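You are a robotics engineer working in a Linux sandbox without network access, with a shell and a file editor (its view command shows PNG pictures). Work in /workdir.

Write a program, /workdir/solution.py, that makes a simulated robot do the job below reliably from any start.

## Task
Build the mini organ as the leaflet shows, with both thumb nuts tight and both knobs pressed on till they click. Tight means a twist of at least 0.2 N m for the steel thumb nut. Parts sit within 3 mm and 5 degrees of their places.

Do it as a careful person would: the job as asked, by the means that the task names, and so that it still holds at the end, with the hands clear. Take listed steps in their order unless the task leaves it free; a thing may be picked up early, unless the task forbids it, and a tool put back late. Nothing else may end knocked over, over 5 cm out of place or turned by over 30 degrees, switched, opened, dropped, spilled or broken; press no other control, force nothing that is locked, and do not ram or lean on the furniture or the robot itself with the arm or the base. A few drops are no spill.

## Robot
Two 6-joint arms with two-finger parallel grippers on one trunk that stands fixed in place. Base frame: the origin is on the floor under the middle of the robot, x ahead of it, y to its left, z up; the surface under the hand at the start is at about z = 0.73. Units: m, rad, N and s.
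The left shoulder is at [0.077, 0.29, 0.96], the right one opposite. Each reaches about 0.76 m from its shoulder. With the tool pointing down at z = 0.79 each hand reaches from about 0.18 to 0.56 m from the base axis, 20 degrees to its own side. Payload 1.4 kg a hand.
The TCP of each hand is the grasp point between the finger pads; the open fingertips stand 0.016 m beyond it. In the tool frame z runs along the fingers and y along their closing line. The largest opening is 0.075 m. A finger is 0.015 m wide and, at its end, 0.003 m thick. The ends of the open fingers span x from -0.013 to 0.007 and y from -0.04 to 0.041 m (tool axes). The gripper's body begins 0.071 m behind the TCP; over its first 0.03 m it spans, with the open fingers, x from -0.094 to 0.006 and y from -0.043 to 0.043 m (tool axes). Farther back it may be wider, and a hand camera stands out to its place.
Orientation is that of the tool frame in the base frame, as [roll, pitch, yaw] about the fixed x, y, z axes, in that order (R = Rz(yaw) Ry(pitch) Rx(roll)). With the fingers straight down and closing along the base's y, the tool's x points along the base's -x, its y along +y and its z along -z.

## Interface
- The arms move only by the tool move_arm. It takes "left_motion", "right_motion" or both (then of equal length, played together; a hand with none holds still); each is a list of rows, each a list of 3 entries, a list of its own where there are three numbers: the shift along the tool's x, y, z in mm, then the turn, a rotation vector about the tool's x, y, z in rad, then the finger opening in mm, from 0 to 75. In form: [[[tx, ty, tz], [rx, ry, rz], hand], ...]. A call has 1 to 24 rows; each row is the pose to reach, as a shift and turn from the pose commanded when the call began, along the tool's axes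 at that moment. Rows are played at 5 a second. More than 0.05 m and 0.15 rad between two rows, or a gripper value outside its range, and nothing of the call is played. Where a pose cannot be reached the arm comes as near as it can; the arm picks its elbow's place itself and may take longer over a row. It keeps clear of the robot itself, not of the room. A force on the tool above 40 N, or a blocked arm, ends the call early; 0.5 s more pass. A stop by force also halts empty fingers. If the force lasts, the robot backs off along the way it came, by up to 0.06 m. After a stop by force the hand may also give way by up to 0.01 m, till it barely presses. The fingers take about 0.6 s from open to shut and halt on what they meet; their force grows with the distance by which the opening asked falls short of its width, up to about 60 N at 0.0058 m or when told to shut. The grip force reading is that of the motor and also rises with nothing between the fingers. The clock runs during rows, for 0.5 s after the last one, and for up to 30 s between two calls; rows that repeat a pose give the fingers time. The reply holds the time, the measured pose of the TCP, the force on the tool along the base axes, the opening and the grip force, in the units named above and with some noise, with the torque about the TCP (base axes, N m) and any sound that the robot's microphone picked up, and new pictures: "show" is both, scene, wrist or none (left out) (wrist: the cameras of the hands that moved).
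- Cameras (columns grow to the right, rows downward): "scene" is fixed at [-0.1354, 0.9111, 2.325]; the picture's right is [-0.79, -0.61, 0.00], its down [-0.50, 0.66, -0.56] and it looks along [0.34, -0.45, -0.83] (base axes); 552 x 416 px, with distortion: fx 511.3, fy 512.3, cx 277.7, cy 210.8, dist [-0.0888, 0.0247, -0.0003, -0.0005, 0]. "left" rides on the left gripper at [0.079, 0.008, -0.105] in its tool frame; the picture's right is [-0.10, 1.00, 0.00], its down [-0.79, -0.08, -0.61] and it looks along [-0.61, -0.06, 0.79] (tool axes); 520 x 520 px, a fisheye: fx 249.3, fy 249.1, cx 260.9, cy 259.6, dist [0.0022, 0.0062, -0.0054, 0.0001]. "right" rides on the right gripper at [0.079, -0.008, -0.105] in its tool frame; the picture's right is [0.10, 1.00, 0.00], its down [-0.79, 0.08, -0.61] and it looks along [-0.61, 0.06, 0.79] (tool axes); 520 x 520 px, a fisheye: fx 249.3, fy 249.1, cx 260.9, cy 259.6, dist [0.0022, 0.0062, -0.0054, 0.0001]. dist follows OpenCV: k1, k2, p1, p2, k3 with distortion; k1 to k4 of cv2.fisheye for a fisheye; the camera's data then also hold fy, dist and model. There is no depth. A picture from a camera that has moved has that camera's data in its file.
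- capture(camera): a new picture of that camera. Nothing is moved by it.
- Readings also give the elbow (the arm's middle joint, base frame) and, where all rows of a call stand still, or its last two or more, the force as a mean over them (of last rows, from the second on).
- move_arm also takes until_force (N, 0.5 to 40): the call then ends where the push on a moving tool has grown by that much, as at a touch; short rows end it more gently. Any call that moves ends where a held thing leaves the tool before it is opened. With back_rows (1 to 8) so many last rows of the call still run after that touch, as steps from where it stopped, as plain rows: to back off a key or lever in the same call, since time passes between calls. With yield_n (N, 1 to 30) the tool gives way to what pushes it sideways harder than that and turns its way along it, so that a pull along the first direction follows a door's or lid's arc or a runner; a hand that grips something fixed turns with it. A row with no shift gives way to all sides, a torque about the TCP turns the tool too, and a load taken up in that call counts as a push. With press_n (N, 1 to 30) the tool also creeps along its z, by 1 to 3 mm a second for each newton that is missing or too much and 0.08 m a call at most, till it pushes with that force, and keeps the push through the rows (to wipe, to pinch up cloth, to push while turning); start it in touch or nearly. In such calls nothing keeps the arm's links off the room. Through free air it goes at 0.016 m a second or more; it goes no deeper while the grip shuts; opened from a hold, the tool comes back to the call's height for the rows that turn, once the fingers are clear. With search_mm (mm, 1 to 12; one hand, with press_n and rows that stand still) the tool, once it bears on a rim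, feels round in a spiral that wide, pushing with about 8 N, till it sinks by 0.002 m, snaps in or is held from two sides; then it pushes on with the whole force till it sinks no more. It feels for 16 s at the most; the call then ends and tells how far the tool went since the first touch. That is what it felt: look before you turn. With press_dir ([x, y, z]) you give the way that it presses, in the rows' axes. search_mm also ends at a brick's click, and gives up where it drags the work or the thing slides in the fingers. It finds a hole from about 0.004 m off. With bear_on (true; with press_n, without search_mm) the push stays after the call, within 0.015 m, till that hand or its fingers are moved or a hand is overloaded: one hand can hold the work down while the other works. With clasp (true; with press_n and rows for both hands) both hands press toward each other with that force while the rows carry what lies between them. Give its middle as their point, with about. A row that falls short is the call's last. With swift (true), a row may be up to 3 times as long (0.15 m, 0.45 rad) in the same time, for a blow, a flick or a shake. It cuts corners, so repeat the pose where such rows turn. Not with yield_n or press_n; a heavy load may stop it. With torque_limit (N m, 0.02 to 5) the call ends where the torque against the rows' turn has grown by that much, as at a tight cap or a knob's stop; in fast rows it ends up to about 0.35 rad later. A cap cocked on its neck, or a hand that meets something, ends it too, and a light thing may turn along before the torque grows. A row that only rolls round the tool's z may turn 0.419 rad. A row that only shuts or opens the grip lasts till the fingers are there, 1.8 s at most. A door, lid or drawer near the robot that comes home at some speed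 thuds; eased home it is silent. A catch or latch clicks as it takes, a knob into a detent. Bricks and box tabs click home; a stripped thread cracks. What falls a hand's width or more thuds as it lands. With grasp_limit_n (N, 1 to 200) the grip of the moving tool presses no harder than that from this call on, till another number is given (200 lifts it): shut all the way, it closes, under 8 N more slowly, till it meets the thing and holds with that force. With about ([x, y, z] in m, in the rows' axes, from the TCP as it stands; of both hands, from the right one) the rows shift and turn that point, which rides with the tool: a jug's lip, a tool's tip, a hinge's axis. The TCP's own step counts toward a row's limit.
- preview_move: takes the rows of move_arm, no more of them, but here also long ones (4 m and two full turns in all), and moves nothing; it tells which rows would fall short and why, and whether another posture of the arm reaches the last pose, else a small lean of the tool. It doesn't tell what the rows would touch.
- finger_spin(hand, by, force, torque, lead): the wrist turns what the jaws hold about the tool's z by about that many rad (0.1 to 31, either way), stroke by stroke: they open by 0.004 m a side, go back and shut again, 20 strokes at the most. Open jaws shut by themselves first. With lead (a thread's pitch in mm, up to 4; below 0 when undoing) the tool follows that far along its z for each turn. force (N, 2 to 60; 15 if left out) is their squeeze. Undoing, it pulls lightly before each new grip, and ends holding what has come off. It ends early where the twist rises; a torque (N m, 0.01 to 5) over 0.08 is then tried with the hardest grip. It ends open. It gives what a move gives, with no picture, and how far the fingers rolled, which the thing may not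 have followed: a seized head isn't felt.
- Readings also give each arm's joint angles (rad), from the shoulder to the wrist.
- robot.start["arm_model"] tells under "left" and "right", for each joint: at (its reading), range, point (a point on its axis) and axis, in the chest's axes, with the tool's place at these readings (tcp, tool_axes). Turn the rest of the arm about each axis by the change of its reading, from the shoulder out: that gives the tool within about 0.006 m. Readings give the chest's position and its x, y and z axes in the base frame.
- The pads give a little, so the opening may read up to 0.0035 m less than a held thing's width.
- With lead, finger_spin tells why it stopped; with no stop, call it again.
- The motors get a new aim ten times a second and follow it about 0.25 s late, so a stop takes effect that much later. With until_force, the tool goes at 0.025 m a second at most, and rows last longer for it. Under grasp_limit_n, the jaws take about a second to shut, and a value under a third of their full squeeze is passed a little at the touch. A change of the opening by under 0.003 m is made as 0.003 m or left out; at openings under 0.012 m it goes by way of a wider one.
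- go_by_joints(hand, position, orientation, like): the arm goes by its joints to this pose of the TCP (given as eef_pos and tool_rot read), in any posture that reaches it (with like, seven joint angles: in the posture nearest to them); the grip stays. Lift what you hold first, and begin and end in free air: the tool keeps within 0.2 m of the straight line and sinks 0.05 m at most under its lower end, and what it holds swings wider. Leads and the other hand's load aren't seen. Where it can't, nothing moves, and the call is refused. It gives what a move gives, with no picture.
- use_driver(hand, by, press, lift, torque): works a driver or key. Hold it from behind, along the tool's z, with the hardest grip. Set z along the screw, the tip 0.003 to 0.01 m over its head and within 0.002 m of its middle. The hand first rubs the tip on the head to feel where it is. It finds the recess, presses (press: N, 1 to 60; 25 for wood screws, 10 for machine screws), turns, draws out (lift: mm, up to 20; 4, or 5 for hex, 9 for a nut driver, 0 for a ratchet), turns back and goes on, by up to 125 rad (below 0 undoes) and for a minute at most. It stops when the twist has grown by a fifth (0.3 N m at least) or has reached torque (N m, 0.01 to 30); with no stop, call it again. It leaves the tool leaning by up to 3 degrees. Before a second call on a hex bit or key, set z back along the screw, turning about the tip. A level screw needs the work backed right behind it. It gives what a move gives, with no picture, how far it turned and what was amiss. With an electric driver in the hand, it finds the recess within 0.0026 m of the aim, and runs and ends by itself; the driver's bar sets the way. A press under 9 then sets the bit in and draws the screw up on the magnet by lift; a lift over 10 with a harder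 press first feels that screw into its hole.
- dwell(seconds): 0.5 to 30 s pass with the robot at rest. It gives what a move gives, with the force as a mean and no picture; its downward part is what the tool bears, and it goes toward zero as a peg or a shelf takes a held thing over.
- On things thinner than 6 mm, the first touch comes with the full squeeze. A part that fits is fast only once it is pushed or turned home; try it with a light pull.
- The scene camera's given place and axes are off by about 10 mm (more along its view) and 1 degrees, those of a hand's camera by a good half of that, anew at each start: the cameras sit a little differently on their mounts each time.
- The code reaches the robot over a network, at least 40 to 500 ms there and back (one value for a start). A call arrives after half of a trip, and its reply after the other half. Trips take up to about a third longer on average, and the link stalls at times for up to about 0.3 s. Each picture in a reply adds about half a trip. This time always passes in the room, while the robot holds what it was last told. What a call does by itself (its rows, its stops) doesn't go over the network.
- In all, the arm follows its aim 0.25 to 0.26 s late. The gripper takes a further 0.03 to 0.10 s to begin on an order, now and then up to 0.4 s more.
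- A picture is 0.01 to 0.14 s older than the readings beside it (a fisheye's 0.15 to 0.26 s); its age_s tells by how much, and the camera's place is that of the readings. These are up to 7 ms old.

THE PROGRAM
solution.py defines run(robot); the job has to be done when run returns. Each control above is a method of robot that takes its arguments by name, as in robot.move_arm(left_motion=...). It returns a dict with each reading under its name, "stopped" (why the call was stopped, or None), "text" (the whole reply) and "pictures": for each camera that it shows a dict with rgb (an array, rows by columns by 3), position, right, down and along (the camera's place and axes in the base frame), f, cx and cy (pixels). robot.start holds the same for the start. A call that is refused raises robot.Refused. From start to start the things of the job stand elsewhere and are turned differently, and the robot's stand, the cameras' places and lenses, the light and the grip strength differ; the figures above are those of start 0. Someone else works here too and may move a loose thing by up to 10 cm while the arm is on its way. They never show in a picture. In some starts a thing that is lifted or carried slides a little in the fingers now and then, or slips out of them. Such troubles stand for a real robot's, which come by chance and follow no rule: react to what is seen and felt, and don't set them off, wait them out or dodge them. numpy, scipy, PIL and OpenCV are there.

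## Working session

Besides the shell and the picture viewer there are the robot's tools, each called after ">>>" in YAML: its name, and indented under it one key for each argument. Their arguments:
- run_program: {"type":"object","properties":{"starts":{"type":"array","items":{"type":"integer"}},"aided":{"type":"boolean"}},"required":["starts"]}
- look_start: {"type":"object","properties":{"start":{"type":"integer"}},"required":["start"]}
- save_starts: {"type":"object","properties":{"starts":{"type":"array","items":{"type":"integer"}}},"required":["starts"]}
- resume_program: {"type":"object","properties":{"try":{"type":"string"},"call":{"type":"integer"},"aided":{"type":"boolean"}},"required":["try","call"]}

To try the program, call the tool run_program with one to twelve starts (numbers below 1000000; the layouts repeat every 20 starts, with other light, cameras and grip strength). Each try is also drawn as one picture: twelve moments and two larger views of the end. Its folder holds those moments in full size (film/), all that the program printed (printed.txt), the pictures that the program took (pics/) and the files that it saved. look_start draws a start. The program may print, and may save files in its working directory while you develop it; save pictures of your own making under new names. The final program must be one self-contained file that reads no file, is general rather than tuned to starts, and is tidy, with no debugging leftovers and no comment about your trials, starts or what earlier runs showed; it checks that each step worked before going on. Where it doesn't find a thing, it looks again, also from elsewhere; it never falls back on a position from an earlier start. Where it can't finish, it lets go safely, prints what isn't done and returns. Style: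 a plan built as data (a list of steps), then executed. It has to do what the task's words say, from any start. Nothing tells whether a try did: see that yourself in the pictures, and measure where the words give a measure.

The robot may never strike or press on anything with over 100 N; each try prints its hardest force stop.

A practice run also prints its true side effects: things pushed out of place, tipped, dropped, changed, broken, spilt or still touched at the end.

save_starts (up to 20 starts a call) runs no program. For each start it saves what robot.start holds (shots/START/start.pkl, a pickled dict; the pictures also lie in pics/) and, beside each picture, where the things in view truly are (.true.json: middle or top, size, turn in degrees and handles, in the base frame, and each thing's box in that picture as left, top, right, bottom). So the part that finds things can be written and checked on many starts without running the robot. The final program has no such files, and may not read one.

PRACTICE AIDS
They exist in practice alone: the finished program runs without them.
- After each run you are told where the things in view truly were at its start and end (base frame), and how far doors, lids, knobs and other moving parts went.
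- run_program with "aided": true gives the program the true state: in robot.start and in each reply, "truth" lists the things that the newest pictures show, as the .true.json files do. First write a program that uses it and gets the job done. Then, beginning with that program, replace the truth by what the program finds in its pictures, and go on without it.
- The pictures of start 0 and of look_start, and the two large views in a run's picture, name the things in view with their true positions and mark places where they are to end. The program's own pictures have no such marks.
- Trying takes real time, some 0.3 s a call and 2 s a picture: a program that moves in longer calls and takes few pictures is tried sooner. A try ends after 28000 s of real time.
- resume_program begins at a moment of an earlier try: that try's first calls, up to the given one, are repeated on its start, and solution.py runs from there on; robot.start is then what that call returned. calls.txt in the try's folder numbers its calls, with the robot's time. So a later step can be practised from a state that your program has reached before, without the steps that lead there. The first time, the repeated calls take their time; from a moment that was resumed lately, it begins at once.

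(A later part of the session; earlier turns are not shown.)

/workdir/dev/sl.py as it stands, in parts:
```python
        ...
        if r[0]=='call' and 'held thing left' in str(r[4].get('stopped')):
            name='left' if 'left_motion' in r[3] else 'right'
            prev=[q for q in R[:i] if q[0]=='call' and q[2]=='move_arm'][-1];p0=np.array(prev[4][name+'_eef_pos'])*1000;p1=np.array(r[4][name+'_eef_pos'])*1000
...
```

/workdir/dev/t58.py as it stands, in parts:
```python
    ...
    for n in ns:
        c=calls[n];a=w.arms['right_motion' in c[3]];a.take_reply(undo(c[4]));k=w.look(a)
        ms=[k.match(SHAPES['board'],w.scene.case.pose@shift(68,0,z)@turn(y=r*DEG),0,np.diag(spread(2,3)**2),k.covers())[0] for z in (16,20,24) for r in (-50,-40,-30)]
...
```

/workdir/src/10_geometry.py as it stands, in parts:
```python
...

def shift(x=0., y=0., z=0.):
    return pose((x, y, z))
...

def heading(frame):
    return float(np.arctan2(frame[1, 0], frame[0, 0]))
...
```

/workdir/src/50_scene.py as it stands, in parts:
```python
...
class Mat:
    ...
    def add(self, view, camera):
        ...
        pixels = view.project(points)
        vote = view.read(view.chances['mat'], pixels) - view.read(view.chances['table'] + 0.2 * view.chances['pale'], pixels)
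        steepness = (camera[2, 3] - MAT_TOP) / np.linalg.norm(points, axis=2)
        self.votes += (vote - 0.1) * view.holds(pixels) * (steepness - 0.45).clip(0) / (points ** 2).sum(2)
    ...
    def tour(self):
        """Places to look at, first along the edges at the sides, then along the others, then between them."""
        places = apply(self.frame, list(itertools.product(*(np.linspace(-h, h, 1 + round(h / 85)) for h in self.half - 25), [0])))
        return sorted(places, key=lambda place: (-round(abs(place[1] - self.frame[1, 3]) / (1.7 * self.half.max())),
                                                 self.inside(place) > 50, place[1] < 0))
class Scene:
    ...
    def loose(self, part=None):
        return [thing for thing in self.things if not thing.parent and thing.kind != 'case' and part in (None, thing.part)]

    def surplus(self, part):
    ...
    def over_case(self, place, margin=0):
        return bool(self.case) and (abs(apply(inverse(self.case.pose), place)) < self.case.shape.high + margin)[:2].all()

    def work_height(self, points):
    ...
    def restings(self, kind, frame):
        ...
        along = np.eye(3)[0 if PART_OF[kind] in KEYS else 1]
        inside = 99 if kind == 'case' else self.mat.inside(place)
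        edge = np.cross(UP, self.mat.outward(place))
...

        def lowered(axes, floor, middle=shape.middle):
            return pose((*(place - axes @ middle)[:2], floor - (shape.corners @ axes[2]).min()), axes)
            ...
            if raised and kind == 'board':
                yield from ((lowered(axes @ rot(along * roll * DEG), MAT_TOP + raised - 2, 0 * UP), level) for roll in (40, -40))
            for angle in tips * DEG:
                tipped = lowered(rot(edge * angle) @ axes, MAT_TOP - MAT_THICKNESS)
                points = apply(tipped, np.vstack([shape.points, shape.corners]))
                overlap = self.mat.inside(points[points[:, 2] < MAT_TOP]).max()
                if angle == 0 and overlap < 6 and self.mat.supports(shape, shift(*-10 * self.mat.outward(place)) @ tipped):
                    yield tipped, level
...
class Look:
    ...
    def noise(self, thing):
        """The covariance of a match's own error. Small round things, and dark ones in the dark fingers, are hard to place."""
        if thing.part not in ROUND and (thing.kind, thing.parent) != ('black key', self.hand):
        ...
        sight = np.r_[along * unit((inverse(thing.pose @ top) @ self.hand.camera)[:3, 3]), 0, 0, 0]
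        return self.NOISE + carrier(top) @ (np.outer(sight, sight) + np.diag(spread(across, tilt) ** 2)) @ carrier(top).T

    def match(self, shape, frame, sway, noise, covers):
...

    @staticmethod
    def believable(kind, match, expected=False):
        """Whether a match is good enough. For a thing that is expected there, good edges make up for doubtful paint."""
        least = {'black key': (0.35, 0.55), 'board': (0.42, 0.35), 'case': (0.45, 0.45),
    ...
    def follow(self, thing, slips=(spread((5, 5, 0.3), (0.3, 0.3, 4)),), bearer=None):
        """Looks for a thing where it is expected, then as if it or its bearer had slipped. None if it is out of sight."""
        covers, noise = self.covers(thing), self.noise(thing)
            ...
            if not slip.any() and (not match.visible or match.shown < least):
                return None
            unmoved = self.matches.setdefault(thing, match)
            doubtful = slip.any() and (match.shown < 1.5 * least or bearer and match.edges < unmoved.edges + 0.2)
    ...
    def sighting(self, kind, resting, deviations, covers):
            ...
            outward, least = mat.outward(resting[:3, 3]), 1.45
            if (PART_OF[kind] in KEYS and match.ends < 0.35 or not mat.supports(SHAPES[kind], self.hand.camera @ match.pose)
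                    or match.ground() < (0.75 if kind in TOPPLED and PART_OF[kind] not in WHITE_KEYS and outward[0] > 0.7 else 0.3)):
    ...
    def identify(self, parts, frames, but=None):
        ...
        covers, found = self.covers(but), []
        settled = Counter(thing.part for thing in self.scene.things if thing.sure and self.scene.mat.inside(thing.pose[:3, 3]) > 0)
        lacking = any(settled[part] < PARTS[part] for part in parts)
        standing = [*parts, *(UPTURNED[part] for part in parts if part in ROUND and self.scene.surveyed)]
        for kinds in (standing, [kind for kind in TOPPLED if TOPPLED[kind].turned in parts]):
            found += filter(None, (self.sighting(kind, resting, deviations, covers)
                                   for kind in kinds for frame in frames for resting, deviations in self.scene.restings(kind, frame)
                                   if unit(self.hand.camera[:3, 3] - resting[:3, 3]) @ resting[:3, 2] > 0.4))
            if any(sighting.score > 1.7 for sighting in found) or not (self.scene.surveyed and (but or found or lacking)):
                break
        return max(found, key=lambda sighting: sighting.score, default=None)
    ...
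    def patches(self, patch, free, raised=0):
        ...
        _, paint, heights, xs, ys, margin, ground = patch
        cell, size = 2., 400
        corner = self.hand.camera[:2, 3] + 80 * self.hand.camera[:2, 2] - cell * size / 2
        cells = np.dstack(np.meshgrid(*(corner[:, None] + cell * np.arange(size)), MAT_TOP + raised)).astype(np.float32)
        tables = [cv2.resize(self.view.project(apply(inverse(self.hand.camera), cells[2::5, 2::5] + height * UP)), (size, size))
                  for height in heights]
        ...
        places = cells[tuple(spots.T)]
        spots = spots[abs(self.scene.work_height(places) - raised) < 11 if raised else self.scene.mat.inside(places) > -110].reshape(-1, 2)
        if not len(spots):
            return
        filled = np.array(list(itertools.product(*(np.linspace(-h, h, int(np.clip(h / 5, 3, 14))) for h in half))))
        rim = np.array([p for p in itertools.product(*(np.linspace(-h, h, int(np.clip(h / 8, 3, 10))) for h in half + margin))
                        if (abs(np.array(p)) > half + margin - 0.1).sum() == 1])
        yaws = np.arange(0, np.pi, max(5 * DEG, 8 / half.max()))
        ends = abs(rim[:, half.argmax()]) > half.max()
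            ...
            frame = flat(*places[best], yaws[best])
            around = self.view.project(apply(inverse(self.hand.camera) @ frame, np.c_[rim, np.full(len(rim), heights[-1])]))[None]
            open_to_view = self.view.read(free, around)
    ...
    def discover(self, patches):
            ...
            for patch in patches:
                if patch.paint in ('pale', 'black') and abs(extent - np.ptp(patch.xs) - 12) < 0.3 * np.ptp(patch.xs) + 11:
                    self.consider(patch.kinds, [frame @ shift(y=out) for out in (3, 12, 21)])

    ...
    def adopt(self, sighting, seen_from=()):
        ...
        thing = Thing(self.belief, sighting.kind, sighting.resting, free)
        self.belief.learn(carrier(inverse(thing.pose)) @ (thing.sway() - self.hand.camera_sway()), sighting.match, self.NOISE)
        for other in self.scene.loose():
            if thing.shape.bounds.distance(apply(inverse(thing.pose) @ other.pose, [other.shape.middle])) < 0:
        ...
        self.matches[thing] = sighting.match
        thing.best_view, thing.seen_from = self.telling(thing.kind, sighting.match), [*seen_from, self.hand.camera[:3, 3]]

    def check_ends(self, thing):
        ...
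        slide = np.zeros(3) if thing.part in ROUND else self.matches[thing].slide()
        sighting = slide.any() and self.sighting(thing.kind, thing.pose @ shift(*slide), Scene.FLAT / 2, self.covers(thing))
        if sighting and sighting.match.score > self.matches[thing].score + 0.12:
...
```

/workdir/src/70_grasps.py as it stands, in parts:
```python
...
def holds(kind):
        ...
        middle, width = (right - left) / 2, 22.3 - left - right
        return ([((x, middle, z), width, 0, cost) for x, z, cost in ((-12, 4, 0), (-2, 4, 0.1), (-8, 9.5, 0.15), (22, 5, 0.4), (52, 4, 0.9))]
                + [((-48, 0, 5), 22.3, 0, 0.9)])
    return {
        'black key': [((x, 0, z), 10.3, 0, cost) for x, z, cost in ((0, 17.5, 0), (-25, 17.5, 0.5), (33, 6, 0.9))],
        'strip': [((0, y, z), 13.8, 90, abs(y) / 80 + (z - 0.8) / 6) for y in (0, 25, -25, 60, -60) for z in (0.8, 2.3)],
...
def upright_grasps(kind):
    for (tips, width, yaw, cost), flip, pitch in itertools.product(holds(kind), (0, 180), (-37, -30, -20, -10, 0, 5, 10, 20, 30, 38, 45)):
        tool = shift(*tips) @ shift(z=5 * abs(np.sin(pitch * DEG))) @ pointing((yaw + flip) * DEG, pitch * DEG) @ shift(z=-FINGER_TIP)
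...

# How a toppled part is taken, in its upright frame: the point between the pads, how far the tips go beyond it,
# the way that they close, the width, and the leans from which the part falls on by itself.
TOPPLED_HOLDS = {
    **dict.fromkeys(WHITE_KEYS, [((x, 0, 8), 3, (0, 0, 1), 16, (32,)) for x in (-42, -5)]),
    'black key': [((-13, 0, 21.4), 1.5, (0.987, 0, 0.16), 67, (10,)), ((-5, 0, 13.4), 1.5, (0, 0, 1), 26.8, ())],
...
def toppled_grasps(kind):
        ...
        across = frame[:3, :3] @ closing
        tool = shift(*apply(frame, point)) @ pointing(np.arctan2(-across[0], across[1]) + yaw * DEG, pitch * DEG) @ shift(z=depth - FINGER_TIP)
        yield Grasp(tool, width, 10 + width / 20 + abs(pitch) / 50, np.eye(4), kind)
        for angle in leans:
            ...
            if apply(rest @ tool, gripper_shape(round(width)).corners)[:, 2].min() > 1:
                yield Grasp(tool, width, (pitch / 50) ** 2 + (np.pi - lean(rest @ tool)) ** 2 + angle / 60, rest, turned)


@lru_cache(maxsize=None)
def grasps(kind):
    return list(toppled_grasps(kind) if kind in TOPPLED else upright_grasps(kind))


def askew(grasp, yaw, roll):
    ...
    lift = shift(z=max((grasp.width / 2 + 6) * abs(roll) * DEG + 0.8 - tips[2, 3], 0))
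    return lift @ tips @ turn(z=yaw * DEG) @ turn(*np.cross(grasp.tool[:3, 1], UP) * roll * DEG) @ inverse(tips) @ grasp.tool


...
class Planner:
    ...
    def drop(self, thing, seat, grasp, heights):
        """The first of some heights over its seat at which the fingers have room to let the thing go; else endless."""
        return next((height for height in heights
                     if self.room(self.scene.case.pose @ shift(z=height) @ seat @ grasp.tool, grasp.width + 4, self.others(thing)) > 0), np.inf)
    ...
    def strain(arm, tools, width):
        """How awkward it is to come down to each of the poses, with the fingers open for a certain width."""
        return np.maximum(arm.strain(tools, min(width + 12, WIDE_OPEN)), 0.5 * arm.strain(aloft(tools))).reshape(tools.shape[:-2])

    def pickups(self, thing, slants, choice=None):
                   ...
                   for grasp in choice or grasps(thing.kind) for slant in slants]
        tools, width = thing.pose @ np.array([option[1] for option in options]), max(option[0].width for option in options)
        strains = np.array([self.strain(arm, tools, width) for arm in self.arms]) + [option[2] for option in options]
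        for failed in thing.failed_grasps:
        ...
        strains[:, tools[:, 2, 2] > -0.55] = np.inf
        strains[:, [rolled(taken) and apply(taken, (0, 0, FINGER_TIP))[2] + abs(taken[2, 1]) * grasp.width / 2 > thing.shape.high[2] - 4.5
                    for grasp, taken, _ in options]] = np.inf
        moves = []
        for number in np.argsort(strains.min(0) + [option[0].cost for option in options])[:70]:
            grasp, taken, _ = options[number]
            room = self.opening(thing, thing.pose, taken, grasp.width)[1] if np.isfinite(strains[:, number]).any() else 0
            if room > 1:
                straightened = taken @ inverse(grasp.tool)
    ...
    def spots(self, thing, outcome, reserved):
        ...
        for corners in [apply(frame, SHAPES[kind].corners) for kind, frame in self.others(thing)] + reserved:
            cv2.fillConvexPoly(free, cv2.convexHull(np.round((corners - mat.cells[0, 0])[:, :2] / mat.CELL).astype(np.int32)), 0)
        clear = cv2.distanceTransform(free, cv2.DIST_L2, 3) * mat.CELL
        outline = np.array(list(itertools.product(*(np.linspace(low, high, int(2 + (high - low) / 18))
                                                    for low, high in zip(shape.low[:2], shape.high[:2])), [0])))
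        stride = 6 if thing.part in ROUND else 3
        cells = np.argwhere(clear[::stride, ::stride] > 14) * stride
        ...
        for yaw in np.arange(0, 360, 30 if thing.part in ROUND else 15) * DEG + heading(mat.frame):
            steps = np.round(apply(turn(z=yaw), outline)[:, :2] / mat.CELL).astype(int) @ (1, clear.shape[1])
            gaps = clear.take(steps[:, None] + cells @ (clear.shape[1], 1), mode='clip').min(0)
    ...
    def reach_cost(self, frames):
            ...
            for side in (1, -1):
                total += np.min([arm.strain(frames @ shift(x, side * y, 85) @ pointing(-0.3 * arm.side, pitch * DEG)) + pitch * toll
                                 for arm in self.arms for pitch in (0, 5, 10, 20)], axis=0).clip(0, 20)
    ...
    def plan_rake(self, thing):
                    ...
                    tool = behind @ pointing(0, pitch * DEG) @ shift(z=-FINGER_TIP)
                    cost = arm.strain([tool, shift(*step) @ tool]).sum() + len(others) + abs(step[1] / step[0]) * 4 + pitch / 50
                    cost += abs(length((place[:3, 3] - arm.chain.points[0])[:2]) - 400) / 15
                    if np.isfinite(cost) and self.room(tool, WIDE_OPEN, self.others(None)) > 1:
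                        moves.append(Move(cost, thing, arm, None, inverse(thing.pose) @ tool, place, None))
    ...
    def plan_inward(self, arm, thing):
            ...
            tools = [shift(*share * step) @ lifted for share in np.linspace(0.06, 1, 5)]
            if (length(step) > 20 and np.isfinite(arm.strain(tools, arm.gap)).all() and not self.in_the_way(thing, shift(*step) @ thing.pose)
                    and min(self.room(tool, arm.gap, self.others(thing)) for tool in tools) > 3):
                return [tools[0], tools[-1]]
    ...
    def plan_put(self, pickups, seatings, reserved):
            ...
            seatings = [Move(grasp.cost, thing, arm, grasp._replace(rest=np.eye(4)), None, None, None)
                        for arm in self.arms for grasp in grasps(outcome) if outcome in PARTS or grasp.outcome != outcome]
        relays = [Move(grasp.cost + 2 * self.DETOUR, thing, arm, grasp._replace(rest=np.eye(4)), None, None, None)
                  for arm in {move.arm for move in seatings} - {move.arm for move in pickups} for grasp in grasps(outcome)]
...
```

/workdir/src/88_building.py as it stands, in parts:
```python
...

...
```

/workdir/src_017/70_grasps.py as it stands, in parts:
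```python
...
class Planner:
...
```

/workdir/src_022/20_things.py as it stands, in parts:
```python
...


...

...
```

```bash
cd /workdir; rm -rf src_pre; cp -r src src_pre; cd dev; cat > e1.py <<'E'
from ed import *
# things
sub('20','''    return [box((x - 1.7, x + 1.7), ys, (12, top), None) for x, ys, top in ((44, (-84, 84), 41), (-10, (-49, 72), 30), (-66, (-84, 84), 30))]
''','''    rows = ((44, (-84, 84), 41), (-10, (-49, 72), 30), (-66, (-84, 84), 30))
    return [box((x - 1.7, x + 1.7), ys, (12, top), None) for x, ys, top in rows]
''')
sub('20','''    return Shape([box((-46.5, 46.5), (-5.1, 5.1), (0, 16), 'black'), Solid(cap, 'black'), hole(BLACK_HOLE, 0, 16, 2)], 2.)
''','''    body = box((-46.5, 46.5), (-5.1, 5.1), (0, 16), 'black')
    return Shape([body, Solid(cap, 'black'), hole(BLACK_HOLE, 0, 16, 2)], 2.)
''')
between('20','    levels = ((tip, 6.5','\n\n\n@lru_cache','''    levels = ((tip, (6.5, -5.6), (-0.1, 2.65)), (-12.5, (6, -28.4), (0.7, 7.4)),
              (-53, (6.1, -66.4), (3.45, 23.8)), (-62.3, (6.1, -66.4), (3.45, 23.8)))
    return [Solid([(x, sign * (gap / 2 + y), z) for z, xs, ys in pair for x in xs for y in ys], 'finger')
            for sign in (1, -1) for pair in zip(levels, levels[1:])]''')
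between('20','    return Shape(finger_solids(gap, 13)','\n\n\n@lru_cache','''    rack = box((-30, 6.1), (side * (gap / 2 - 33.5), side * (gap / 2 + 24)), (-74, -63), None, False)
    return Shape(finger_solids(gap, 13) + [rack, box((-70, -22), (-46, 46), (-103, -63), None, False)], 2.)''')
sub('20','''    heels = Solid([(x, side * (gap / 2 + y), z) for x, y, z in ((-44, 10, -28), (-44, 24, -63), (-95, 24, -63)) for side in (1, -1)], None)
''','''    heel = ((-44, 10, -28), (-44, 24, -63), (-95, 24, -63))
    heels = Solid([(x, side * (gap / 2 + y), z) for x, y, z in heel for side in (1, -1)], None)
''')
sub('20','''    side = planes[np.argmin(planes[:, :3] @ down / (planes[:, :3] @ weight + planes[:, 3])), :3] if part in KEYS else down
''','''    under = np.argmin(planes[:, :3] @ down / (planes[:, :3] @ weight + planes[:, 3]))
    side = planes[under, :3] if part in KEYS else down
''')
sub('20','''    return SHAPES[part].solids + [hole(x, 0, 0, 2) for x in ((58.1, -51.9) if part in WHITE_KEYS else (BLACK_HOLE, -19.3))]
''','''    holes = (58.1, -51.9) if part in WHITE_KEYS else (BLACK_HOLE, -19.3)
    return SHAPES[part].solids + [hole(x, 0, 0, 2) for x in holes]
''')
# view
sub('30','''        across, place = abs(self.shape.along[self.index, 0]) < 0.5, self.shape.points[self.index, 0] / self.shape.high[0]
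''','''        across = abs(self.shape.along[self.index, 0]) < 0.5
        place = self.shape.points[self.index, 0] / self.shape.high[0]
''')
sub('30','''        shifts = (self.view.project(seen[:, None] + 0.01 * self.pose[:3, :3].T) - pixels[:, None]).transpose(0, 2, 1) / 0.01
''','''        moved = self.view.project(seen[:, None] + 0.01 * self.pose[:3, :3].T)
        shifts = (moved - pixels[:, None]).transpose(0, 2, 1) / 0.01
''')
sub('30','''            if (solid.paint == 'hole' and abs(sight[np.ptp(solid.corners, axis=0).argmin()]) > 0.2
                    and self.in_sight([middle])[0] and not self.shape.hides(self.eye, (middle + 3 * sight)[None], 0)[0]):
''','''            facing = abs(sight[np.ptp(solid.corners, axis=0).argmin()])
            if (solid.paint == 'hole' and facing > 0.2 and self.in_sight([middle])[0]
                    and not self.shape.hides(self.eye, (middle + 3 * sight)[None], 0)[0]):
''')
# belief
sub('10','''def shift(x=0.''','''def given_pose(metres, axes):
    """A pose from a place and three axes as the robot gives them."""
    return pose(np.array(metres) * 1000, Rotation.from_matrix(np.array(axes).T).as_matrix())


def shift(x=0.''')
sub('40',"pose(np.array(start['chest position']) * 1000, Rotation.from_matrix(np.array(start['chest axes']).T).as_matrix())","given_pose(start['chest position'], start['chest axes'])")
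sub('40',"pose(np.array(model['tcp']) * 1000, Rotation.from_matrix(np.array(model['tool_axes']).T).as_matrix())","given_pose(model['tcp'], model['tool_axes'])")
sub('40','''        axes = Rotation.from_matrix(np.array([picture['right'], picture['down'], picture['along']]).T).as_matrix()
        self.given_mount = inverse(self.reading) @ pose(np.array(picture['position']) * 1000, axes)
''','''        camera = given_pose(picture['position'], [picture['right'], picture['down'], picture['along']])
        self.given_mount = inverse(self.reading) @ camera
''')
# scene
sub('50','''        vote = view.read(view.chances['mat'], pixels) - view.read(view.chances['table'] + 0.2 * view.chances['pale'], pixels)
''','''        outside = view.chances['table'] + 0.2 * view.chances['pale']
        vote = view.read(view.chances['mat'], pixels) - view.read(outside, pixels)
''')
sub('50','''        places = apply(self.frame, list(itertools.product(*(np.linspace(-h, h, 1 + round(h / 85)) for h in self.half - 25), [0])))
''','''        xs, ys = (np.linspace(-half, half, 1 + round(half / 85)) for half in self.half - 25)
        places = apply(self.frame, list(itertools.product(xs, ys, [0])))
''')
sub('50','''        return [thing for thing in self.things if not thing.parent and''','''        return [thing for thing in self.things
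                if not thing.parent and''')
sub('50','''        return bool(self.case) and (abs(apply(inverse(self.case.pose), place)) < self.case.shape.high + margin)[:2].all()
''','''        case = self.case
        return bool(case) and (abs(apply(inverse(case.pose), place)) < case.shape.high + margin)[:2].all()
''')
between('50','''        inside = 99 if kind == 'case' else''','''        def lowered''','''        inside, outward = 99 if kind == 'case' else self.mat.inside(place), self.mat.outward(place)
        turns = 1 if kind in ('case', 'strip', 'board', *STANDING_ROUND) else 10 if PART_OF[kind] in ROUND else 2
        tips = [] if inside > 8 else [0] * int(inside > -Mat.BORDER - 8) if kind in TOPPLED else [0, 5, 25, 45]
        level = self.FLAT * ((2.5, 2.5, 1, 1, 1, 1) if kind == 'case' else (1, 1, 1, 1, 1, 3) if turns > 2 else 1)
        raised = np.median(self.work_height(apply(frame, shape.points))) if self.over_case(place) else 0
        if raised > 5 and PART_OF[kind] not in ROUND:
            raised += 2
            level = spread((4, 4, 1.5), (4, 0.3, 4)) if PART_OF[kind] == 'strip' else spread(4, 4)

''')
sub('50','''                yield from ((lowered(axes @ rot(along * roll * DEG), MAT_TOP + raised - 2, 0 * UP), level) for roll in (40, -40))
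            for angle in tips * DEG:
                tipped = lowered(rot(edge * angle) @ axes,''','''                for roll in (40, -40):
                    yield lowered(axes @ rot(along * roll * DEG), MAT_TOP + raised - 2, np.zeros(3)), level
            for angle in np.array(tips) * DEG:
                tipped = lowered(rot(np.cross(UP, outward) * angle) @ axes,''')
sub('50','shift(*-10 * self.mat.outward(place)) @ tipped','shift(*-10 * outward) @ tipped')
sub('50','''"""The covariance of a match's own error. Small round things, and dark ones in the dark fingers, are hard to place."""''','''"""The covariance of a match's own error, which is greater for round things and dark ones in the fingers."""''')
sub('50','''        return self.NOISE + carrier(top) @ (np.outer(sight, sight) + np.diag(spread(across, tilt) ** 2)) @ carrier(top).T
''','''        at_top = np.outer(sight, sight) + np.diag(spread(across, tilt) ** 2)
        return self.NOISE + carrier(top) @ at_top @ carrier(top).T
''')
sub('50','had slipped. None if it is out of sight.','had slipped. None if out of sight.')
between('50','''            if (PART_OF[kind] in KEYS and match.ends''','''                return None
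            score +=''','''            among_clutter = kind in TOPPLED and PART_OF[kind] not in WHITE_KEYS and outward[0] > 0.7
            if (PART_OF[kind] in KEYS and match.ends < 0.35
                    or not mat.supports(SHAPES[kind], self.hand.camera @ match.pose)
                    or match.ground() < (0.75 if among_clutter else 0.3)):
''')
sub('50','''        settled = Counter(thing.part for thing in self.scene.things if thing.sure''','''        settled = Counter(thing.part for thing in self.scene.things
                          if thing.sure''')
sub('50','''(self.sighting(kind, resting, deviations, covers)
                                   for kind in kinds for frame in frames for resting''','''(self.sighting(kind, resting, deviations, covers) for kind in kinds
                                   for frame in frames for resting''')
sub('50','''            if any(sighting.score > 1.7 for sighting in found) or not (self.scene.surveyed and (but or found or lacking)):
''','''            cause = self.scene.surveyed and (but or found or lacking)
            if any(sighting.score > 1.7 for sighting in found) or not cause:
''')
sub('50','''        cell, size = 2., 400
''','''        cell, size, back = 2., 400, inverse(self.hand.camera)
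''')
sub('50','self.view.project(apply(inverse(self.hand.camera), cells[2::5','self.view.project(apply(back, cells[2::5')
sub('50','apply(inverse(self.hand.camera) @ frame, np.c_[rim','apply(back @ frame, np.c_[rim')
sub('50','''        spots = spots[abs(self.scene.work_height(places) - raised) < 11 if raised else self.scene.mat.inside(places) > -110].reshape(-1, 2)
''','''        borne = abs(self.scene.work_height(places) - raised) < 11 if raised else self.scene.mat.inside(places) > -110
        spots = spots[borne].reshape(-1, 2)
''')
between('50','        filled = np.array(list(','        yaws = np.arange(0, np.pi','''        filled, outer = grid(half, np.clip(half / 5, 3, 14)), grid(half + margin, np.clip((half + margin) / 8, 3, 10))
        rim = outer[(abs(outer) > half + margin - 0.1).sum(1) == 1]
''')
sub('10','''def heading(frame):''','''def grid(halves, counts):
    """Points that fill a rectangle around the origin evenly."""
    lines = (np.linspace(-half, half, int(count)) for half, count in zip(halves, counts))
    return np.array(list(itertools.product(*lines)))


def heading(frame):''')
sub('50','''                if patch.paint in ('pale', 'black') and abs(extent - np.ptp(patch.xs) - 12) < 0.3 * np.ptp(patch.xs) + 11:
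''','''                size = np.ptp(patch.xs)
                if patch.paint in ('pale', 'black') and abs(extent - size - 12) < 0.3 * size + 11:
''')
sub('50','''        self.belief.learn(carrier(inverse(thing.pose)) @ (thing.sway() - self.hand.camera_sway()), sighting.match, self.NOISE)
''','''        link = carrier(inverse(thing.pose)) @ (thing.sway() - self.hand.camera_sway())
        self.belief.learn(link, sighting.match, self.NOISE)
''')
sub('50','''        thing.best_view, thing.seen_from = self.telling(thing.kind, sighting.match), [*seen_from, self.hand.camera[:3, 3]]
''','''        thing.best_view = self.telling(thing.kind, sighting.match)
        thing.seen_from = [*seen_from, self.hand.camera[:3, 3]]
''')
sub('50','''        sighting = slide.any() and self.sighting(''','''        if not slide.any():
            return
        sighting = self.sighting(''')
# motion
between('60','    fingers = [(16, 2.5','    return np.array([(x, side','''    fingers = [(16, 2.5, -6), (2, 4.5, -17), (-13, 7.5, -28), (-27, 13.5, -41), (-41, 18.5, -54), (-57, 24.5, -66)]
    levels = [(z, gap / 2 + y, x) for z, y, x in fingers] + [(-70, 45, -95), (-105, 45, -95), (-150, 40, -95)]
''')
sub('60','for z, y, xs in levels for x in xs for side','for z, y, least in levels for x in (7, least) for side')
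sub('60','half the width and the values of x.','half the width and the least x.')
sub('60','''            frame = nudged(self.chain.forward(first + share * (last - first))[0], errors[0] + share * (errors[1] - errors[0]))
''','''            error = errors[0] + share * (errors[1] - errors[0])
            frame = nudged(self.chain.forward(first + share * (last - first))[0], error)
''')
sub('60','''            return shift(*apply(straight - frame, wrist)[:2] + unit(spoke) * max(least - length(spoke), 0), (straight - frame)[2, 3]) @ frame
''','''            outward = unit(spoke) * max(least - length(spoke), 0)
            return shift(*apply(straight - frame, wrist)[:2] + outward, (straight - frame)[2, 3]) @ frame
''')
sub('60','''        tools = aloft([flat(*place[:2], MAT_TOP + 139 + max(pitch, 0), yaw + aside * DEG) @ shift(-back) @ pointing(0, pitch * DEG)
                       for back''','''        tools = aloft([flat(*place[:2], MAT_TOP + 139 + max(pitch, 0), yaw + aside * DEG)
                       @ shift(-back) @ pointing(0, pitch * DEG) for back''')
# grasps
between('70','        return ([((x, middle, z)','    return {\n','''        on_tail = ((-12, 4, 0), (-2, 4, 0.1), (-8, 9.5, 0.15), (22, 5, 0.4), (52, 4, 0.9))
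        return [((x, middle, z), width, 0, cost) for x, z, cost in on_tail] + [((-48, 0, 5), 22.3, 0, 0.9)]
''')
between('70','    for (tips, width, yaw, cost), flip','\n\n\n# How a toppled','''    pitches = (-37, -30, -20, -10, 0, 5, 10, 20, 30, 38, 45)
    for (tips, width, yaw, cost), flip, pitch in itertools.product(holds(kind), (0, 180), pitches):
        axes = pointing((yaw + flip) * DEG, pitch * DEG)
        tool = shift(*tips) @ shift(z=5 * abs(np.sin(pitch * DEG))) @ axes @ shift(z=-FINGER_TIP)
        cost += abs(pitch) / 12 if kind in ROUND else abs(pitch - 4) / 70
        gripper = gripper_shape(round(width + 2))
        if all(gripper.distance(apply(inverse(tool @ shift(x)), SHAPES[kind].points)).min() > 0 for x in (-2, 2)):
            yield Grasp(tool, width, cost, np.eye(4), kind)''')
sub('70','''        tool = shift(*apply(frame, point)) @ pointing(np.arctan2(-across[0], across[1]) + yaw * DEG, pitch * DEG) @ shift(z=depth - FINGER_TIP)
''','''        axes = pointing(np.arctan2(-across[0], across[1]) + yaw * DEG, pitch * DEG)
        tool = shift(*apply(frame, point)) @ axes @ shift(z=depth - FINGER_TIP)
''')
sub('70','''                yield Grasp(tool, width, (pitch / 50) ** 2 + (np.pi - lean(rest @ tool)) ** 2 + angle / 60, rest, turned)
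''','''                cost = (pitch / 50) ** 2 + (np.pi - lean(rest @ tool)) ** 2 + angle / 60
                yield Grasp(tool, width, cost, rest, turned)
''')
sub('70','''    return lift @ tips @ turn(z=yaw * DEG) @ turn(*np.cross(grasp.tool[:3, 1], UP) * roll * DEG) @ inverse(tips) @ grasp.tool
''','''    tilt = turn(*np.cross(grasp.tool[:3, 1], UP) * roll * DEG)
    return lift @ tips @ turn(z=yaw * DEG) @ tilt @ inverse(tips) @ grasp.tool
''')
between('70','        return next((height for height in heights','\n\n    @staticmethod','''        for height in heights:
            tool = self.scene.case.pose @ shift(z=height) @ seat @ grasp.tool
            if self.room(tool, grasp.width + 4, self.others(thing)) > 0:
                return height
        return np.inf''')
sub('70','''        return np.maximum(arm.strain(tools, min(width + 12, WIDE_OPEN)), 0.5 * arm.strain(aloft(tools))).reshape(tools.shape[:-2])
''','''        low, high = arm.strain(tools, min(width + 12, WIDE_OPEN)), arm.strain(aloft(tools))
        return np.maximum(low, 0.5 * high).reshape(tools.shape[:-2])
''')
sub('70','''        tools, width = thing.pose @ np.array([option[1] for option in options]), max(option[0].width for option in options)
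''','''        tools = thing.pose @ np.array([option[1] for option in options])
        width = max(option[0].width for option in options)
''')
between('70','        strains[:, [rolled(taken) and','        moves = []\n','''        for number, (grasp, taken, _) in enumerate(options):
            upper_tip = apply(taken, (0, 0, FINGER_TIP))[2] + abs(taken[2, 1]) * grasp.width / 2
            if rolled(taken) and upper_tip > thing.shape.high[2] - 4.5:
                strains[:, number] = np.inf
''')
sub('70','''            room = self.opening(thing, thing.pose, taken, grasp.width)[1] if np.isfinite(strains[:, number]).any() else 0
''','''            reached = np.isfinite(strains[:, number]).any()
            room = self.opening(thing, thing.pose, taken, grasp.width)[1] if reached else 0
''')
sub('70','''            cv2.fillConvexPoly(free, cv2.convexHull(np.round((corners - mat.cells[0, 0])[:, :2] / mat.CELL).astype(np.int32)), 0)
''','''            outline = cv2.convexHull(np.round((corners - mat.cells[0, 0])[:, :2] / mat.CELL).astype(np.int32))
            cv2.fillConvexPoly(free, outline, 0)
''')
sub('70','''        outline = np.array(list(itertools.product(*(np.linspace(low, high, int(2 + (high - low) / 18))
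                                                    for low, high in zip(shape.low[:2], shape.high[:2])), [0])))
''','''        xs, ys, _ = (np.linspace(low, high, int(2 + (high - low) / 18)) for low, high in zip(shape.low, shape.high))
        footprint = list(itertools.product(xs, ys, [0]))
''')
sub('70','apply(turn(z=yaw), outline)','apply(turn(z=yaw), footprint)')
sub('70','''                total += np.min([arm.strain(frames @ shift(x, side * y, 85) @ pointing(''','''                over = frames @ shift(x, side * y, 85)
                total += np.min([arm.strain(over @ pointing(''')
sub('70','''sum() + len(others) + abs(step[1] / step[0]) * 4 + pitch / 50
                    cost += abs(length((place[:3, 3] - arm.chain.points[0])[:2]) - 400) / 15
''','''sum() + len(others) + abs(step[1] / step[0]) * 4
                    cost += pitch / 50 + abs(length((place[:3, 3] - arm.chain.points[0])[:2]) - 400) / 15
''')
sub('70','''np.isfinite(arm.strain(tools, arm.gap)).all() and not self.in_the_way''','''np.isfinite(arm.strain(tools, arm.gap)).all()
                    and not self.in_the_way''')
sub('70','''for arm in self.arms for grasp in grasps(outcome) if outcome''','''for arm in self.arms for grasp in grasps(outcome)
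                        if outcome''')
sub('70','''                options.append((worst.min() + 100 / count, arm, axis, yaws[worst.argmin()], yaws[worst.argmin() + count - 1]))
''','''                first = worst.argmin()
                options.append((worst[first] + 100 / count, arm, axis, yaws[first], yaws[first + count - 1]))
''')
# worker, handling
sub('80','''            self.search(place[:2] + [(0, 0), (60, 90), (-60, 90), (-60, -90), (60, -90)], lambda: not self.scene.missing())
''','''            around = place[:2] + [(0, 0), (60, 90), (-60, 90), (-60, -90), (60, -90)]
            self.search(around, lambda: not self.scene.missing())
''')
sub('80','"""The loose things that are a certain part. If none is known, its look-alikes and then all places are looked at."""','"""The loose things of a part. If none is known, its look-alikes and then all places are looked at."""')
sub('85','''            if not found or length(miss) > 0.2 * height + 13 or (abs(offset(planned, thing.pose)) > spread(10, 12)).any():
''','''            moved = (abs(offset(planned, thing.pose)) > spread(10, 12)).any()
            if not found or moved or length(miss) > 0.2 * height + 13:
''')
sub('85','''                doubt = spread((0.4, 0.4, 1), (0.3, 0.3, 0.7)) if thing.kind == 'black key' else spread((0.7, 0.7, 1), 1)
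''','''                dark = thing.kind == 'black key'
                doubt = spread((0.4, 0.4, 1), (0.3, 0.3, 0.7)) if dark else spread((0.7, 0.7, 1), 1)
''')
between('85','        arm.set_fingers(move.grasp.width + 8 if righted','        if righted:\n','''        width = move.grasp.width
        arm.set_fingers(width + 8 if righted else self.planner.opening(thing, place, move.grasp.tool, width)[0])
        thing.kind, thing.best_view = move.grasp.outcome, 0. if righted else thing.best_view
        doubt = Scene.FLAT if righted else spread((2, 2, 0.3), (0.3, 0.3, 2))
        thing.pass_to(None, flat(*resting[:2, 3], MAT_TOP, heading(resting)), doubt)
''')
sub('88','''            move.arm.go(shift(z=self.ENTRIES[kind][0] + 7 - self.misfit(move)[:, 2].mean()) @ move.arm.pose, touching=True)
''','''            lift = self.ENTRIES[kind][0] + 7 - self.misfit(move)[:, 2].mean()
            move.arm.go(shift(z=lift) @ move.arm.pose, touching=True)
''')
sub('88','''        move.thing.pass_to(self.scene.case, shift(z=(move.seat - move.thing.local)[2, 3]) @ move.thing.local, spread(0.4, 0.3))
''','''        settled = shift(z=(move.seat - move.thing.local)[2, 3]) @ move.thing.local
        move.thing.pass_to(self.scene.case, settled, spread(0.4, 0.3))
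''')
sub('88','''                arm.sweep([tool_at(yaw, 0.6 * height - 0.5) for yaw in steps_between(first, last, 0.3)], grasp_limit_n=15)
''','''                stroke = [tool_at(yaw, 0.6 * height - 0.5) for yaw in steps_between(first, last, 0.3)]
                arm.sweep(stroke, grasp_limit_n=15)
''')
sub('88','''        free = arm.sweep([tool_at(yaw) for yaw in steps_between(first, max(first - 2.1, last + 0.6), 0.1)], push=push, torque_limit=0.2)
''','''        stroke = [tool_at(yaw) for yaw in steps_between(first, max(first - 2.1, last + 0.6), 0.1)]
        free = arm.sweep(stroke, push=push, torque_limit=0.2)
''')
sub('90','''        *(Step(f'put the {notes[number]} key on its pins', Builder.insert, (part, shift(-14.1, WHITE_PLACES[number], 20)))
          for part, numbers in whites.items() for number in numbers),''','''        *(Step(f'put the {notes[key]} key on its pins', Builder.insert, (part, shift(-14.1, WHITE_PLACES[key], 20)))
          for part, keys in whites.items() for key in keys),''')
E
python e1.py && python wrap.py; cat mock2.py
```

```text
    holes = [hole(x, side * y, 12, radius)
             for x, y, radius in ((0, STUD_Y, 3.3), (11, SHAFT_Y, 4.1)) for side in (1, -1)]
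    'knob': Shape([post(0, 0, [(0, 10.75), (15.8, 10.75)], 'white', 32),
                   post(0, 0, [(15.4, 7.7), (15.81, 7.7)], 'grey')]),
    return Solid([(radius * np.sin(angle), radius * np.cos(angle), z)
                  for angle in np.linspace(-1.1, 1.1, 7) for z in heights], paint)
        return [post(0, 0, [(0, 5.6), (3, 5.6)], None, 8, False),
                post(0, 0, [(2.8, 11.7), (14.2, 11.7)], None, 16, False),
        return [post(0, 0, [(0.05, 10.75), (15.75, 10.75)], 'white', 32),
                post(0, 0, [(0, 10.6), (15.8, 10.6)], None, 16, False), hole(0, 0, 0, 3)]
SIDES = [(KEYS, 'left side', (0, 1, 0)), (KEYS, 'right side', (0, -1, 0)), (ROUND, 'side', (0, -1, 0)),
         (['strip'], 'side', (1, 0, 0))]
TOPPLED = {f'{part} on its {name}': Toppled(part, toppled_frame(part, np.array(down)), part)
           for parts, name, down in SIDES for part in parts}
TOPPLED.update({kind: Toppled(part, shift(z=SHAPES[part].high[2]) @ turn(np.pi), f'{part} on its side')
                for part, kind in UPTURNED.items()})
CHEST_CORNERS = [(x, y * (CHEST_SIDE + 25), CHEST_TOP)
                 for x, y in ((-100, 1), (CHEST_FRONT + 8, 1), (CHEST_FRONT + 8, -1), (-100, -1))]
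        sums = cv2.resize(np.dstack([mat * (green - usual), mat]), None, fx=1 / 8, fy=1 / 8,
                          interpolation=cv2.INTER_AREA)
            step = np.linalg.solve(self.information + self.firmness,
                                   weighted @ places[rows, best] - self.firmness @ start)
        columns = [np.eye(6), *(twists * row for row in self.bending(self.joints)), carrier(self.pose),
                   np.zeros((6, 6))]
    CREEP = {**dict.fromkeys(PARTS, spread((0.35, 0.35, 0.5), 0.5)),
             **dict.fromkeys(ROUND, spread((0.15, 0.15, 0.6), 0.3)),
            covers = [thing for thing in self.scene.things
                      if thing.parent is case and thing.kind == 'cover' and thing is not target]
        free = self.unexplained(*(thing for thing in self.scene.things
                                  if thing not in self.scene.loose() and thing.kind not in alike))
        return all((thing.shape.bounds.distance(apply(inverse(thing.pose), points)) < 0.5).mean() < 0.2
                   for thing in things)
        needed = 16 * np.pi / 2 * max(max(length(step[:3]) / pace, length(step[3:]) / 0.14)
                                      for step in map(offset, marks, marks[1:]))
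        'strip': [((0, y, z), 13.8, 90, abs(y) / 80 + (z - 0.8) / 6)
                  for y in (0, 25, -25, 60, -60) for z in (0.8, 2.3)],
        'cover': [((0, y, z), 58.5, 90, abs(y) / 70 + z / 30)
                  for y in (0, 23.5, -23.5, 50, -50, 80, -80) for z in (2.5, 5.2)],
                    least = min(least, shape.distance(points).min(),
                                gripper.distance(apply(inverse(between), shape.points)).min())
        costs = np.array([moves[n].cost + self.strain(moves[n].arm, frames @ tools[n], moves[n].grasp.width)
                          for n in best])
        costs[[self.scene.mat.inside(apply(frame, case.shape.bounds.corners)).min() < -7 or frame[0, 3] < 335
               for frame in frames]] += 99
        moves = [move._replace(cost=move.cost + self.strain(move.arm, frame @ move.grasp.tool, move.grasp.width),
                               place=frame)
                  for arm in {move.arm for move in seatings} - {move.arm for move in pickups}
                  for grasp in grasps(outcome)]
            if all(self.room(shift(z=3) @ move.place @ grasp.rest @ grasp.tool, grasp.width + 7, self.others(thing)) > 3
                   for grasp in needed):
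        moves = [pickup._replace(cost=pickup.cost + seating.cost, seat=seating.seat)
                 for pickup in pickups for seating in seatings
        self.search(self.scene.mat.tour(),
                    lambda: any(len(thing.failed_grasps) != 3 for thing in self.scene.loose(part)))
               **dict.fromkeys(WHITE_KEYS, (21, [(58.1, 0, 0), (-51.9, 0, 0)])),
               'black key': (21, [(BLACK_HOLE, 0, 0), (-46, 0, 0)]),
        *(Step(f'screw the {name} thumb nut tight', Builder.screw_on, (shift(STUD_X, side * STUD_Y, 54.8),))
          for name, side in sides),
        *(Step(f'press the {name} knob on', Builder.press_on, (shift(SHAFT_X + 0.8, side * SHAFT_Y, 56.6),))
          for name, side in sides),
"""whole plan without pictures: mock2.py run.start ..."""
from mock import *
import core, time, io, contextlib, traceback
for arg in sys.argv[1:]:
    r,w=world('w/%s.pkl'%arg if os.path.exists('w/%s.pkl'%arg) else sorted(glob.glob('/workdir/runs/%s/snap*'%arg.replace('.','_start')))[0]);w.scene.surveyed=True;w.scene.last_loss=None
    t0=time.process_time();log=io.StringIO();times=[]
    with contextlib.redirect_stdout(log):
        plan=make_plan()[1:]
        try:
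            while plan and attempt(r,w,plan[0]): plan.pop(0);times.append(int(r.t))
        except Exception: print(traceback.format_exc());sys.stderr.write(traceback.format_exc())
    open('/tmp/mock_%s.txt'%arg,'w').write(log.getvalue())
    print(arg,'left',len(plan),plan and plan[0].name,'calls',r.n,'t %.0f'%r.t,'cpu %.0f'%(time.process_time()-t0),'picks',log.getvalue().count('shut'),[l for l in log.getvalue().split('\n') if l.startswith('Trouble')][:2],flush=True)
```

```bash
cd /workdir/dev; python wrap.py w; cat > eq.py <<'E'
"""eq.py out run... : the commands that the program gives when fed recorded replies"""
from core import *
import io, contextlib
log=[]
class End(BaseException): pass
class R2(Replay):
    def __getattr__(s,name):
        def call(**kw):
            rows=kw.get('left_motion') or kw.get('right_motion') or []
            log.append((name,sorted(kw),np.array([r[0]+r[1]+[r[2]] for r in rows]).ravel()))
            s.n+=1
            if s.n>=min(len(s.calls),260): raise End
            return undo(s.calls[s.n][4])
        return call
for a in sys.argv[2:]:
    r=R2(a.replace('.','_start'))
    with contextlib.redirect_stdout(io.StringIO()):
        try: run(r)
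        except BaseException as e: why=repr(e)
    print(a,r.n,why)
log.append(('grasps',[],np.concatenate([np.r_[g.tool.ravel(),g.cost,g.rest.ravel()] for k in SHAPES for g in grasps(k)])))
log.append(('shapes',[],np.concatenate([s.points.ravel() for s in [*OBSTACLES.values(),finger_shape(30,1),gripper_shape(30)]]+[gripper_outline(30).ravel()])))
pickle.dump(log,open(sys.argv[1],'wb'))
E
(SRC=src_pre python eq.py /tmp/a.pkl 022.185 022.191; SRC=src_pre python mock2.py 019.116 021.162 021.178; for k in 019.116 021.162 021.178; do cp /tmp/mock_$k.txt /tmp/pre_$k.txt; done) &
python eq.py /tmp/b.pkl 022.185 022.191; wait; python mock2.py 019.116 021.162 021.178;  for k in 019.116 021.162 021.178; do diff /tmp/mock_$k.txt /tmp/pre_$k.txt | wc -l; done
python - <<'E'
import pickle,numpy as np
a,b=(pickle.load(open(f'/tmp/{k}.pkl','rb')) for k in 'ab');print(len(a),len(b),max(abs(x[2]-y[2]).max(initial=0) for x,y in zip(a,b)))
E
```

```text
022.185 20 KeyError('right')
022.191 50 KeyError('right')
022.185 20 KeyError('right')
022.191 50 KeyError('right')
019.116 left 0 [] calls 358 t 970 cpu 49 picks 24 []
021.162 left 0 [] calls 396 t 1076 cpu 40 picks 27 []
021.178 left 0 [] calls 430 t 1175 cpu 44 picks 31 []
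019.116 left 0 [] calls 358 t 970 cpu 38 picks 24 []
021.162 left 0 [] calls 396 t 1076 cpu 47 picks 27 []
021.178 left 0 [] calls 430 t 1175 cpu 53 picks 31 []
0
0
0
72 72 0.0
```

```bash
cd /workdir/dev; t() { python t57.py 022.183 40 52 60 board; python t57.py 022.182 49 131 140 strip; python t42.py 021.178 $(ls ../runs/021_start178/snap* | head -1 | sed 's/.*_0*\([0-9]*\).pkl/\1/') 40 'D/G/A key' | sed 's/ [0-9.]*s / /'; python eq.py /tmp/$1.pkl 021.179 021.176 022.190; }; (export SRC=src_pre; t a > /tmp/ta) & t b > /tmp/tb; wait; diff /tmp/ta /tmp/tb && tail -4 /tmp/tb | cut -c1-200; python - <<'E'
import pickle,numpy as np
a,b=(pickle.load(open(f'/tmp/{k}.pkl','rb')) for k in 'ab');print(len(a),len(b),max(abs(x[2]-y[2]).max(initial=0) for x,y in zip(a,b)))
E
./build.sh; python tidy.py
```

```text
10c10
< 021.176 260 End()
---
> 021.176 136 KeyError('left')
2540 solution.py
unused def run
unused const ['SAG', 'LASH', 'GEAR']
unused attr set()
lines 2541 >120 0 >130 0 >140 0 120
Traceback (most recent call last):
  File "/workdir/dev/t42.py", line 10, in <module>
    before=list(w.scene.things);t0=time.time();k=w.look(a,search=True)
                                                 ~~~~~~^^^^^^^^^^^^^^^
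  File "/workdir/src/80_worker.py", line 24, in look
    look.discover(PATCHES[1:])
    ~~~~~~~~~~~~~^^^^^^^^^^^^^
  File "/workdir/src/50_scene.py", line 348, in discover
    if self.scene.lost_over_case.keys() & patch.kinds:
       ^^^^^^^^^^^^^^^^^^^^^^^^^
AttributeError: 'Scene' object has no attribute 'lost_over_case'
Traceback (most recent call last):
  File "/workdir/dev/t42.py", line 10, in <module>
    before=list(w.scene.things);t0=time.time();k=w.look(a,search=True)
                                                 ~~~~~~^^^^^^^^^^^^^^^
  File "/workdir/src_pre/80_worker.py", line 24, in look
    look.discover(PATCHES[1:])
    ~~~~~~~~~~~~~^^^^^^^^^^^^^
  File "/workdir/src_pre/50_scene.py", line 336, in discover
    if self.scene.lost_over_case.keys() & patch.kinds:
       ^^^^^^^^^^^^^^^^^^^^^^^^^
AttributeError: 'Scene' object has no attribute 'lost_over_case'
Traceback (most recent call last):
  File "<stdin>", line 2, in <module>
  File "<stdin>", line 2, in <genexpr>
ValueError: operands could not be broadcast together with shapes (154,) (56,) 
```

```bash
cd /workdir/dev; echo "Scene.lost_over_case={}" >> core.py; python - <<'E'
import pickle,numpy as np
a,b=(pickle.load(open(f'/tmp/{k}.pkl','rb')) for k in 'ab');print(len(a),len(b))
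n=0
for i,(x,y) in enumerate(zip(a,b)):
    if x[2].shape!=y[2].shape or abs(x[2]-y[2]).max(initial=0)>0:
        print(i,x[:2],x[2].shape,y[2].shape,x[2][-7:],y[2][-7:]);n+=1
        if n>2:break
E
tail -3 /tmp/ta
```

```text
612 488
263 ('move_arm', ['left_motion', 'show']) (77,) (77,) [ 7.95394593e+01  6.73109150e+01 -1.19363821e-01  4.88540444e-04
  1.77389327e-02  8.59208232e-01  7.50000000e+01] [ 7.93147894e+01  6.78716507e+01 -2.18588894e-01 -2.90043455e-03
  1.87904615e-02  8.58917233e-01  7.50000000e+01]
264 ('move_arm', ['left_motion', 'show']) (112,) (112,) [ 1.06227708e+02  4.79557470e+01  6.75602870e+00  2.08465968e-02
 -5.06549460e-03 -1.26088784e+00  7.50000000e+01] [ 1.05997440e+02  4.72616547e+01  7.03775368e+00  2.37049598e-02
 -4.42397632e-03 -1.26114251e+00  7.50000000e+01]
265 ('move_arm', ['left_motion', 'show']) (77,) (77,) [-1.78944302e+01  1.33972993e+02  3.23014495e+00  1.47574269e-02
  2.84574132e-02 -8.72328964e-01  7.50000000e+01] [-1.77575065e+01  1.33888404e+02  3.33805389e+00  1.47714035e-02
  2.90225502e-02 -8.72505092e-01  7.50000000e+01]
021.179 260 End()
021.176 260 End()
022.190 90 KeyError('left')
```

```bash
cd /workdir/dev; sed -i 's/min(len(s.calls),260)/min(len(s.calls),int(os.environ.get("N",260)))/' eq.py; export N=12; (SRC=src_pre python eq.py /tmp/a.pkl 021.176; SRC=src_pre python eq.py /tmp/c.pkl 021.176) & python eq.py /tmp/b.pkl 021.176; python eq.py /tmp/d.pkl 021.176; wait; python - <<'E'
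import pickle,numpy as np
L=[pickle.load(open(f'/tmp/{k}.pkl','rb')) for k in 'acbd']
for i in range(2,6): print([round(l[i][2][-7],5) for l in L])
E
```

```text
021.176 12 End()
021.176 12 End()
021.176 12 End()
021.176 12 End()
[np.float64(80.40732), np.float64(80.40732), np.float64(80.40732), np.float64(80.40732)]
[np.float64(79.53946), np.float64(79.53946), np.float64(79.31479), np.float64(79.31479)]
[np.float64(106.22771), np.float64(106.22771), np.float64(105.99744), np.float64(105.99744)]
[np.float64(-17.89443), np.float64(-17.89443), np.float64(-17.75751), np.float64(-17.75751)]
```

```bash
cd /workdir; rm -rf src_t; cp -r src src_t; sed -i 's/apply(back @ frame, np.c_\[rim/apply(inverse(self.hand.camera) @ frame, np.c_[rim/' src_t/50_scene.py; cd dev; export N=260; SRC=src_pre python eq.py /tmp/a.pkl 021.176 & SRC=src_t python eq.py /tmp/b.pkl 021.176; wait; python - <<'E'
import pickle,numpy as np
a,b=(pickle.load(open(f'/tmp/{k}.pkl','rb')) for k in 'ab');print(len(a),len(b),max(abs(x[2]-y[2]).max(initial=0) for x,y in zip(a,b)))
E
```

```text
021.176 260 End()
021.176 260 End()
262 262 0.0
```

```bash
cd /workdir; rm -rf src_t src_pre src_023; cp -r src src_023; dev/build.sh; cp solution.py dev/final_023.py
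```

```text
2540 solution.py
```

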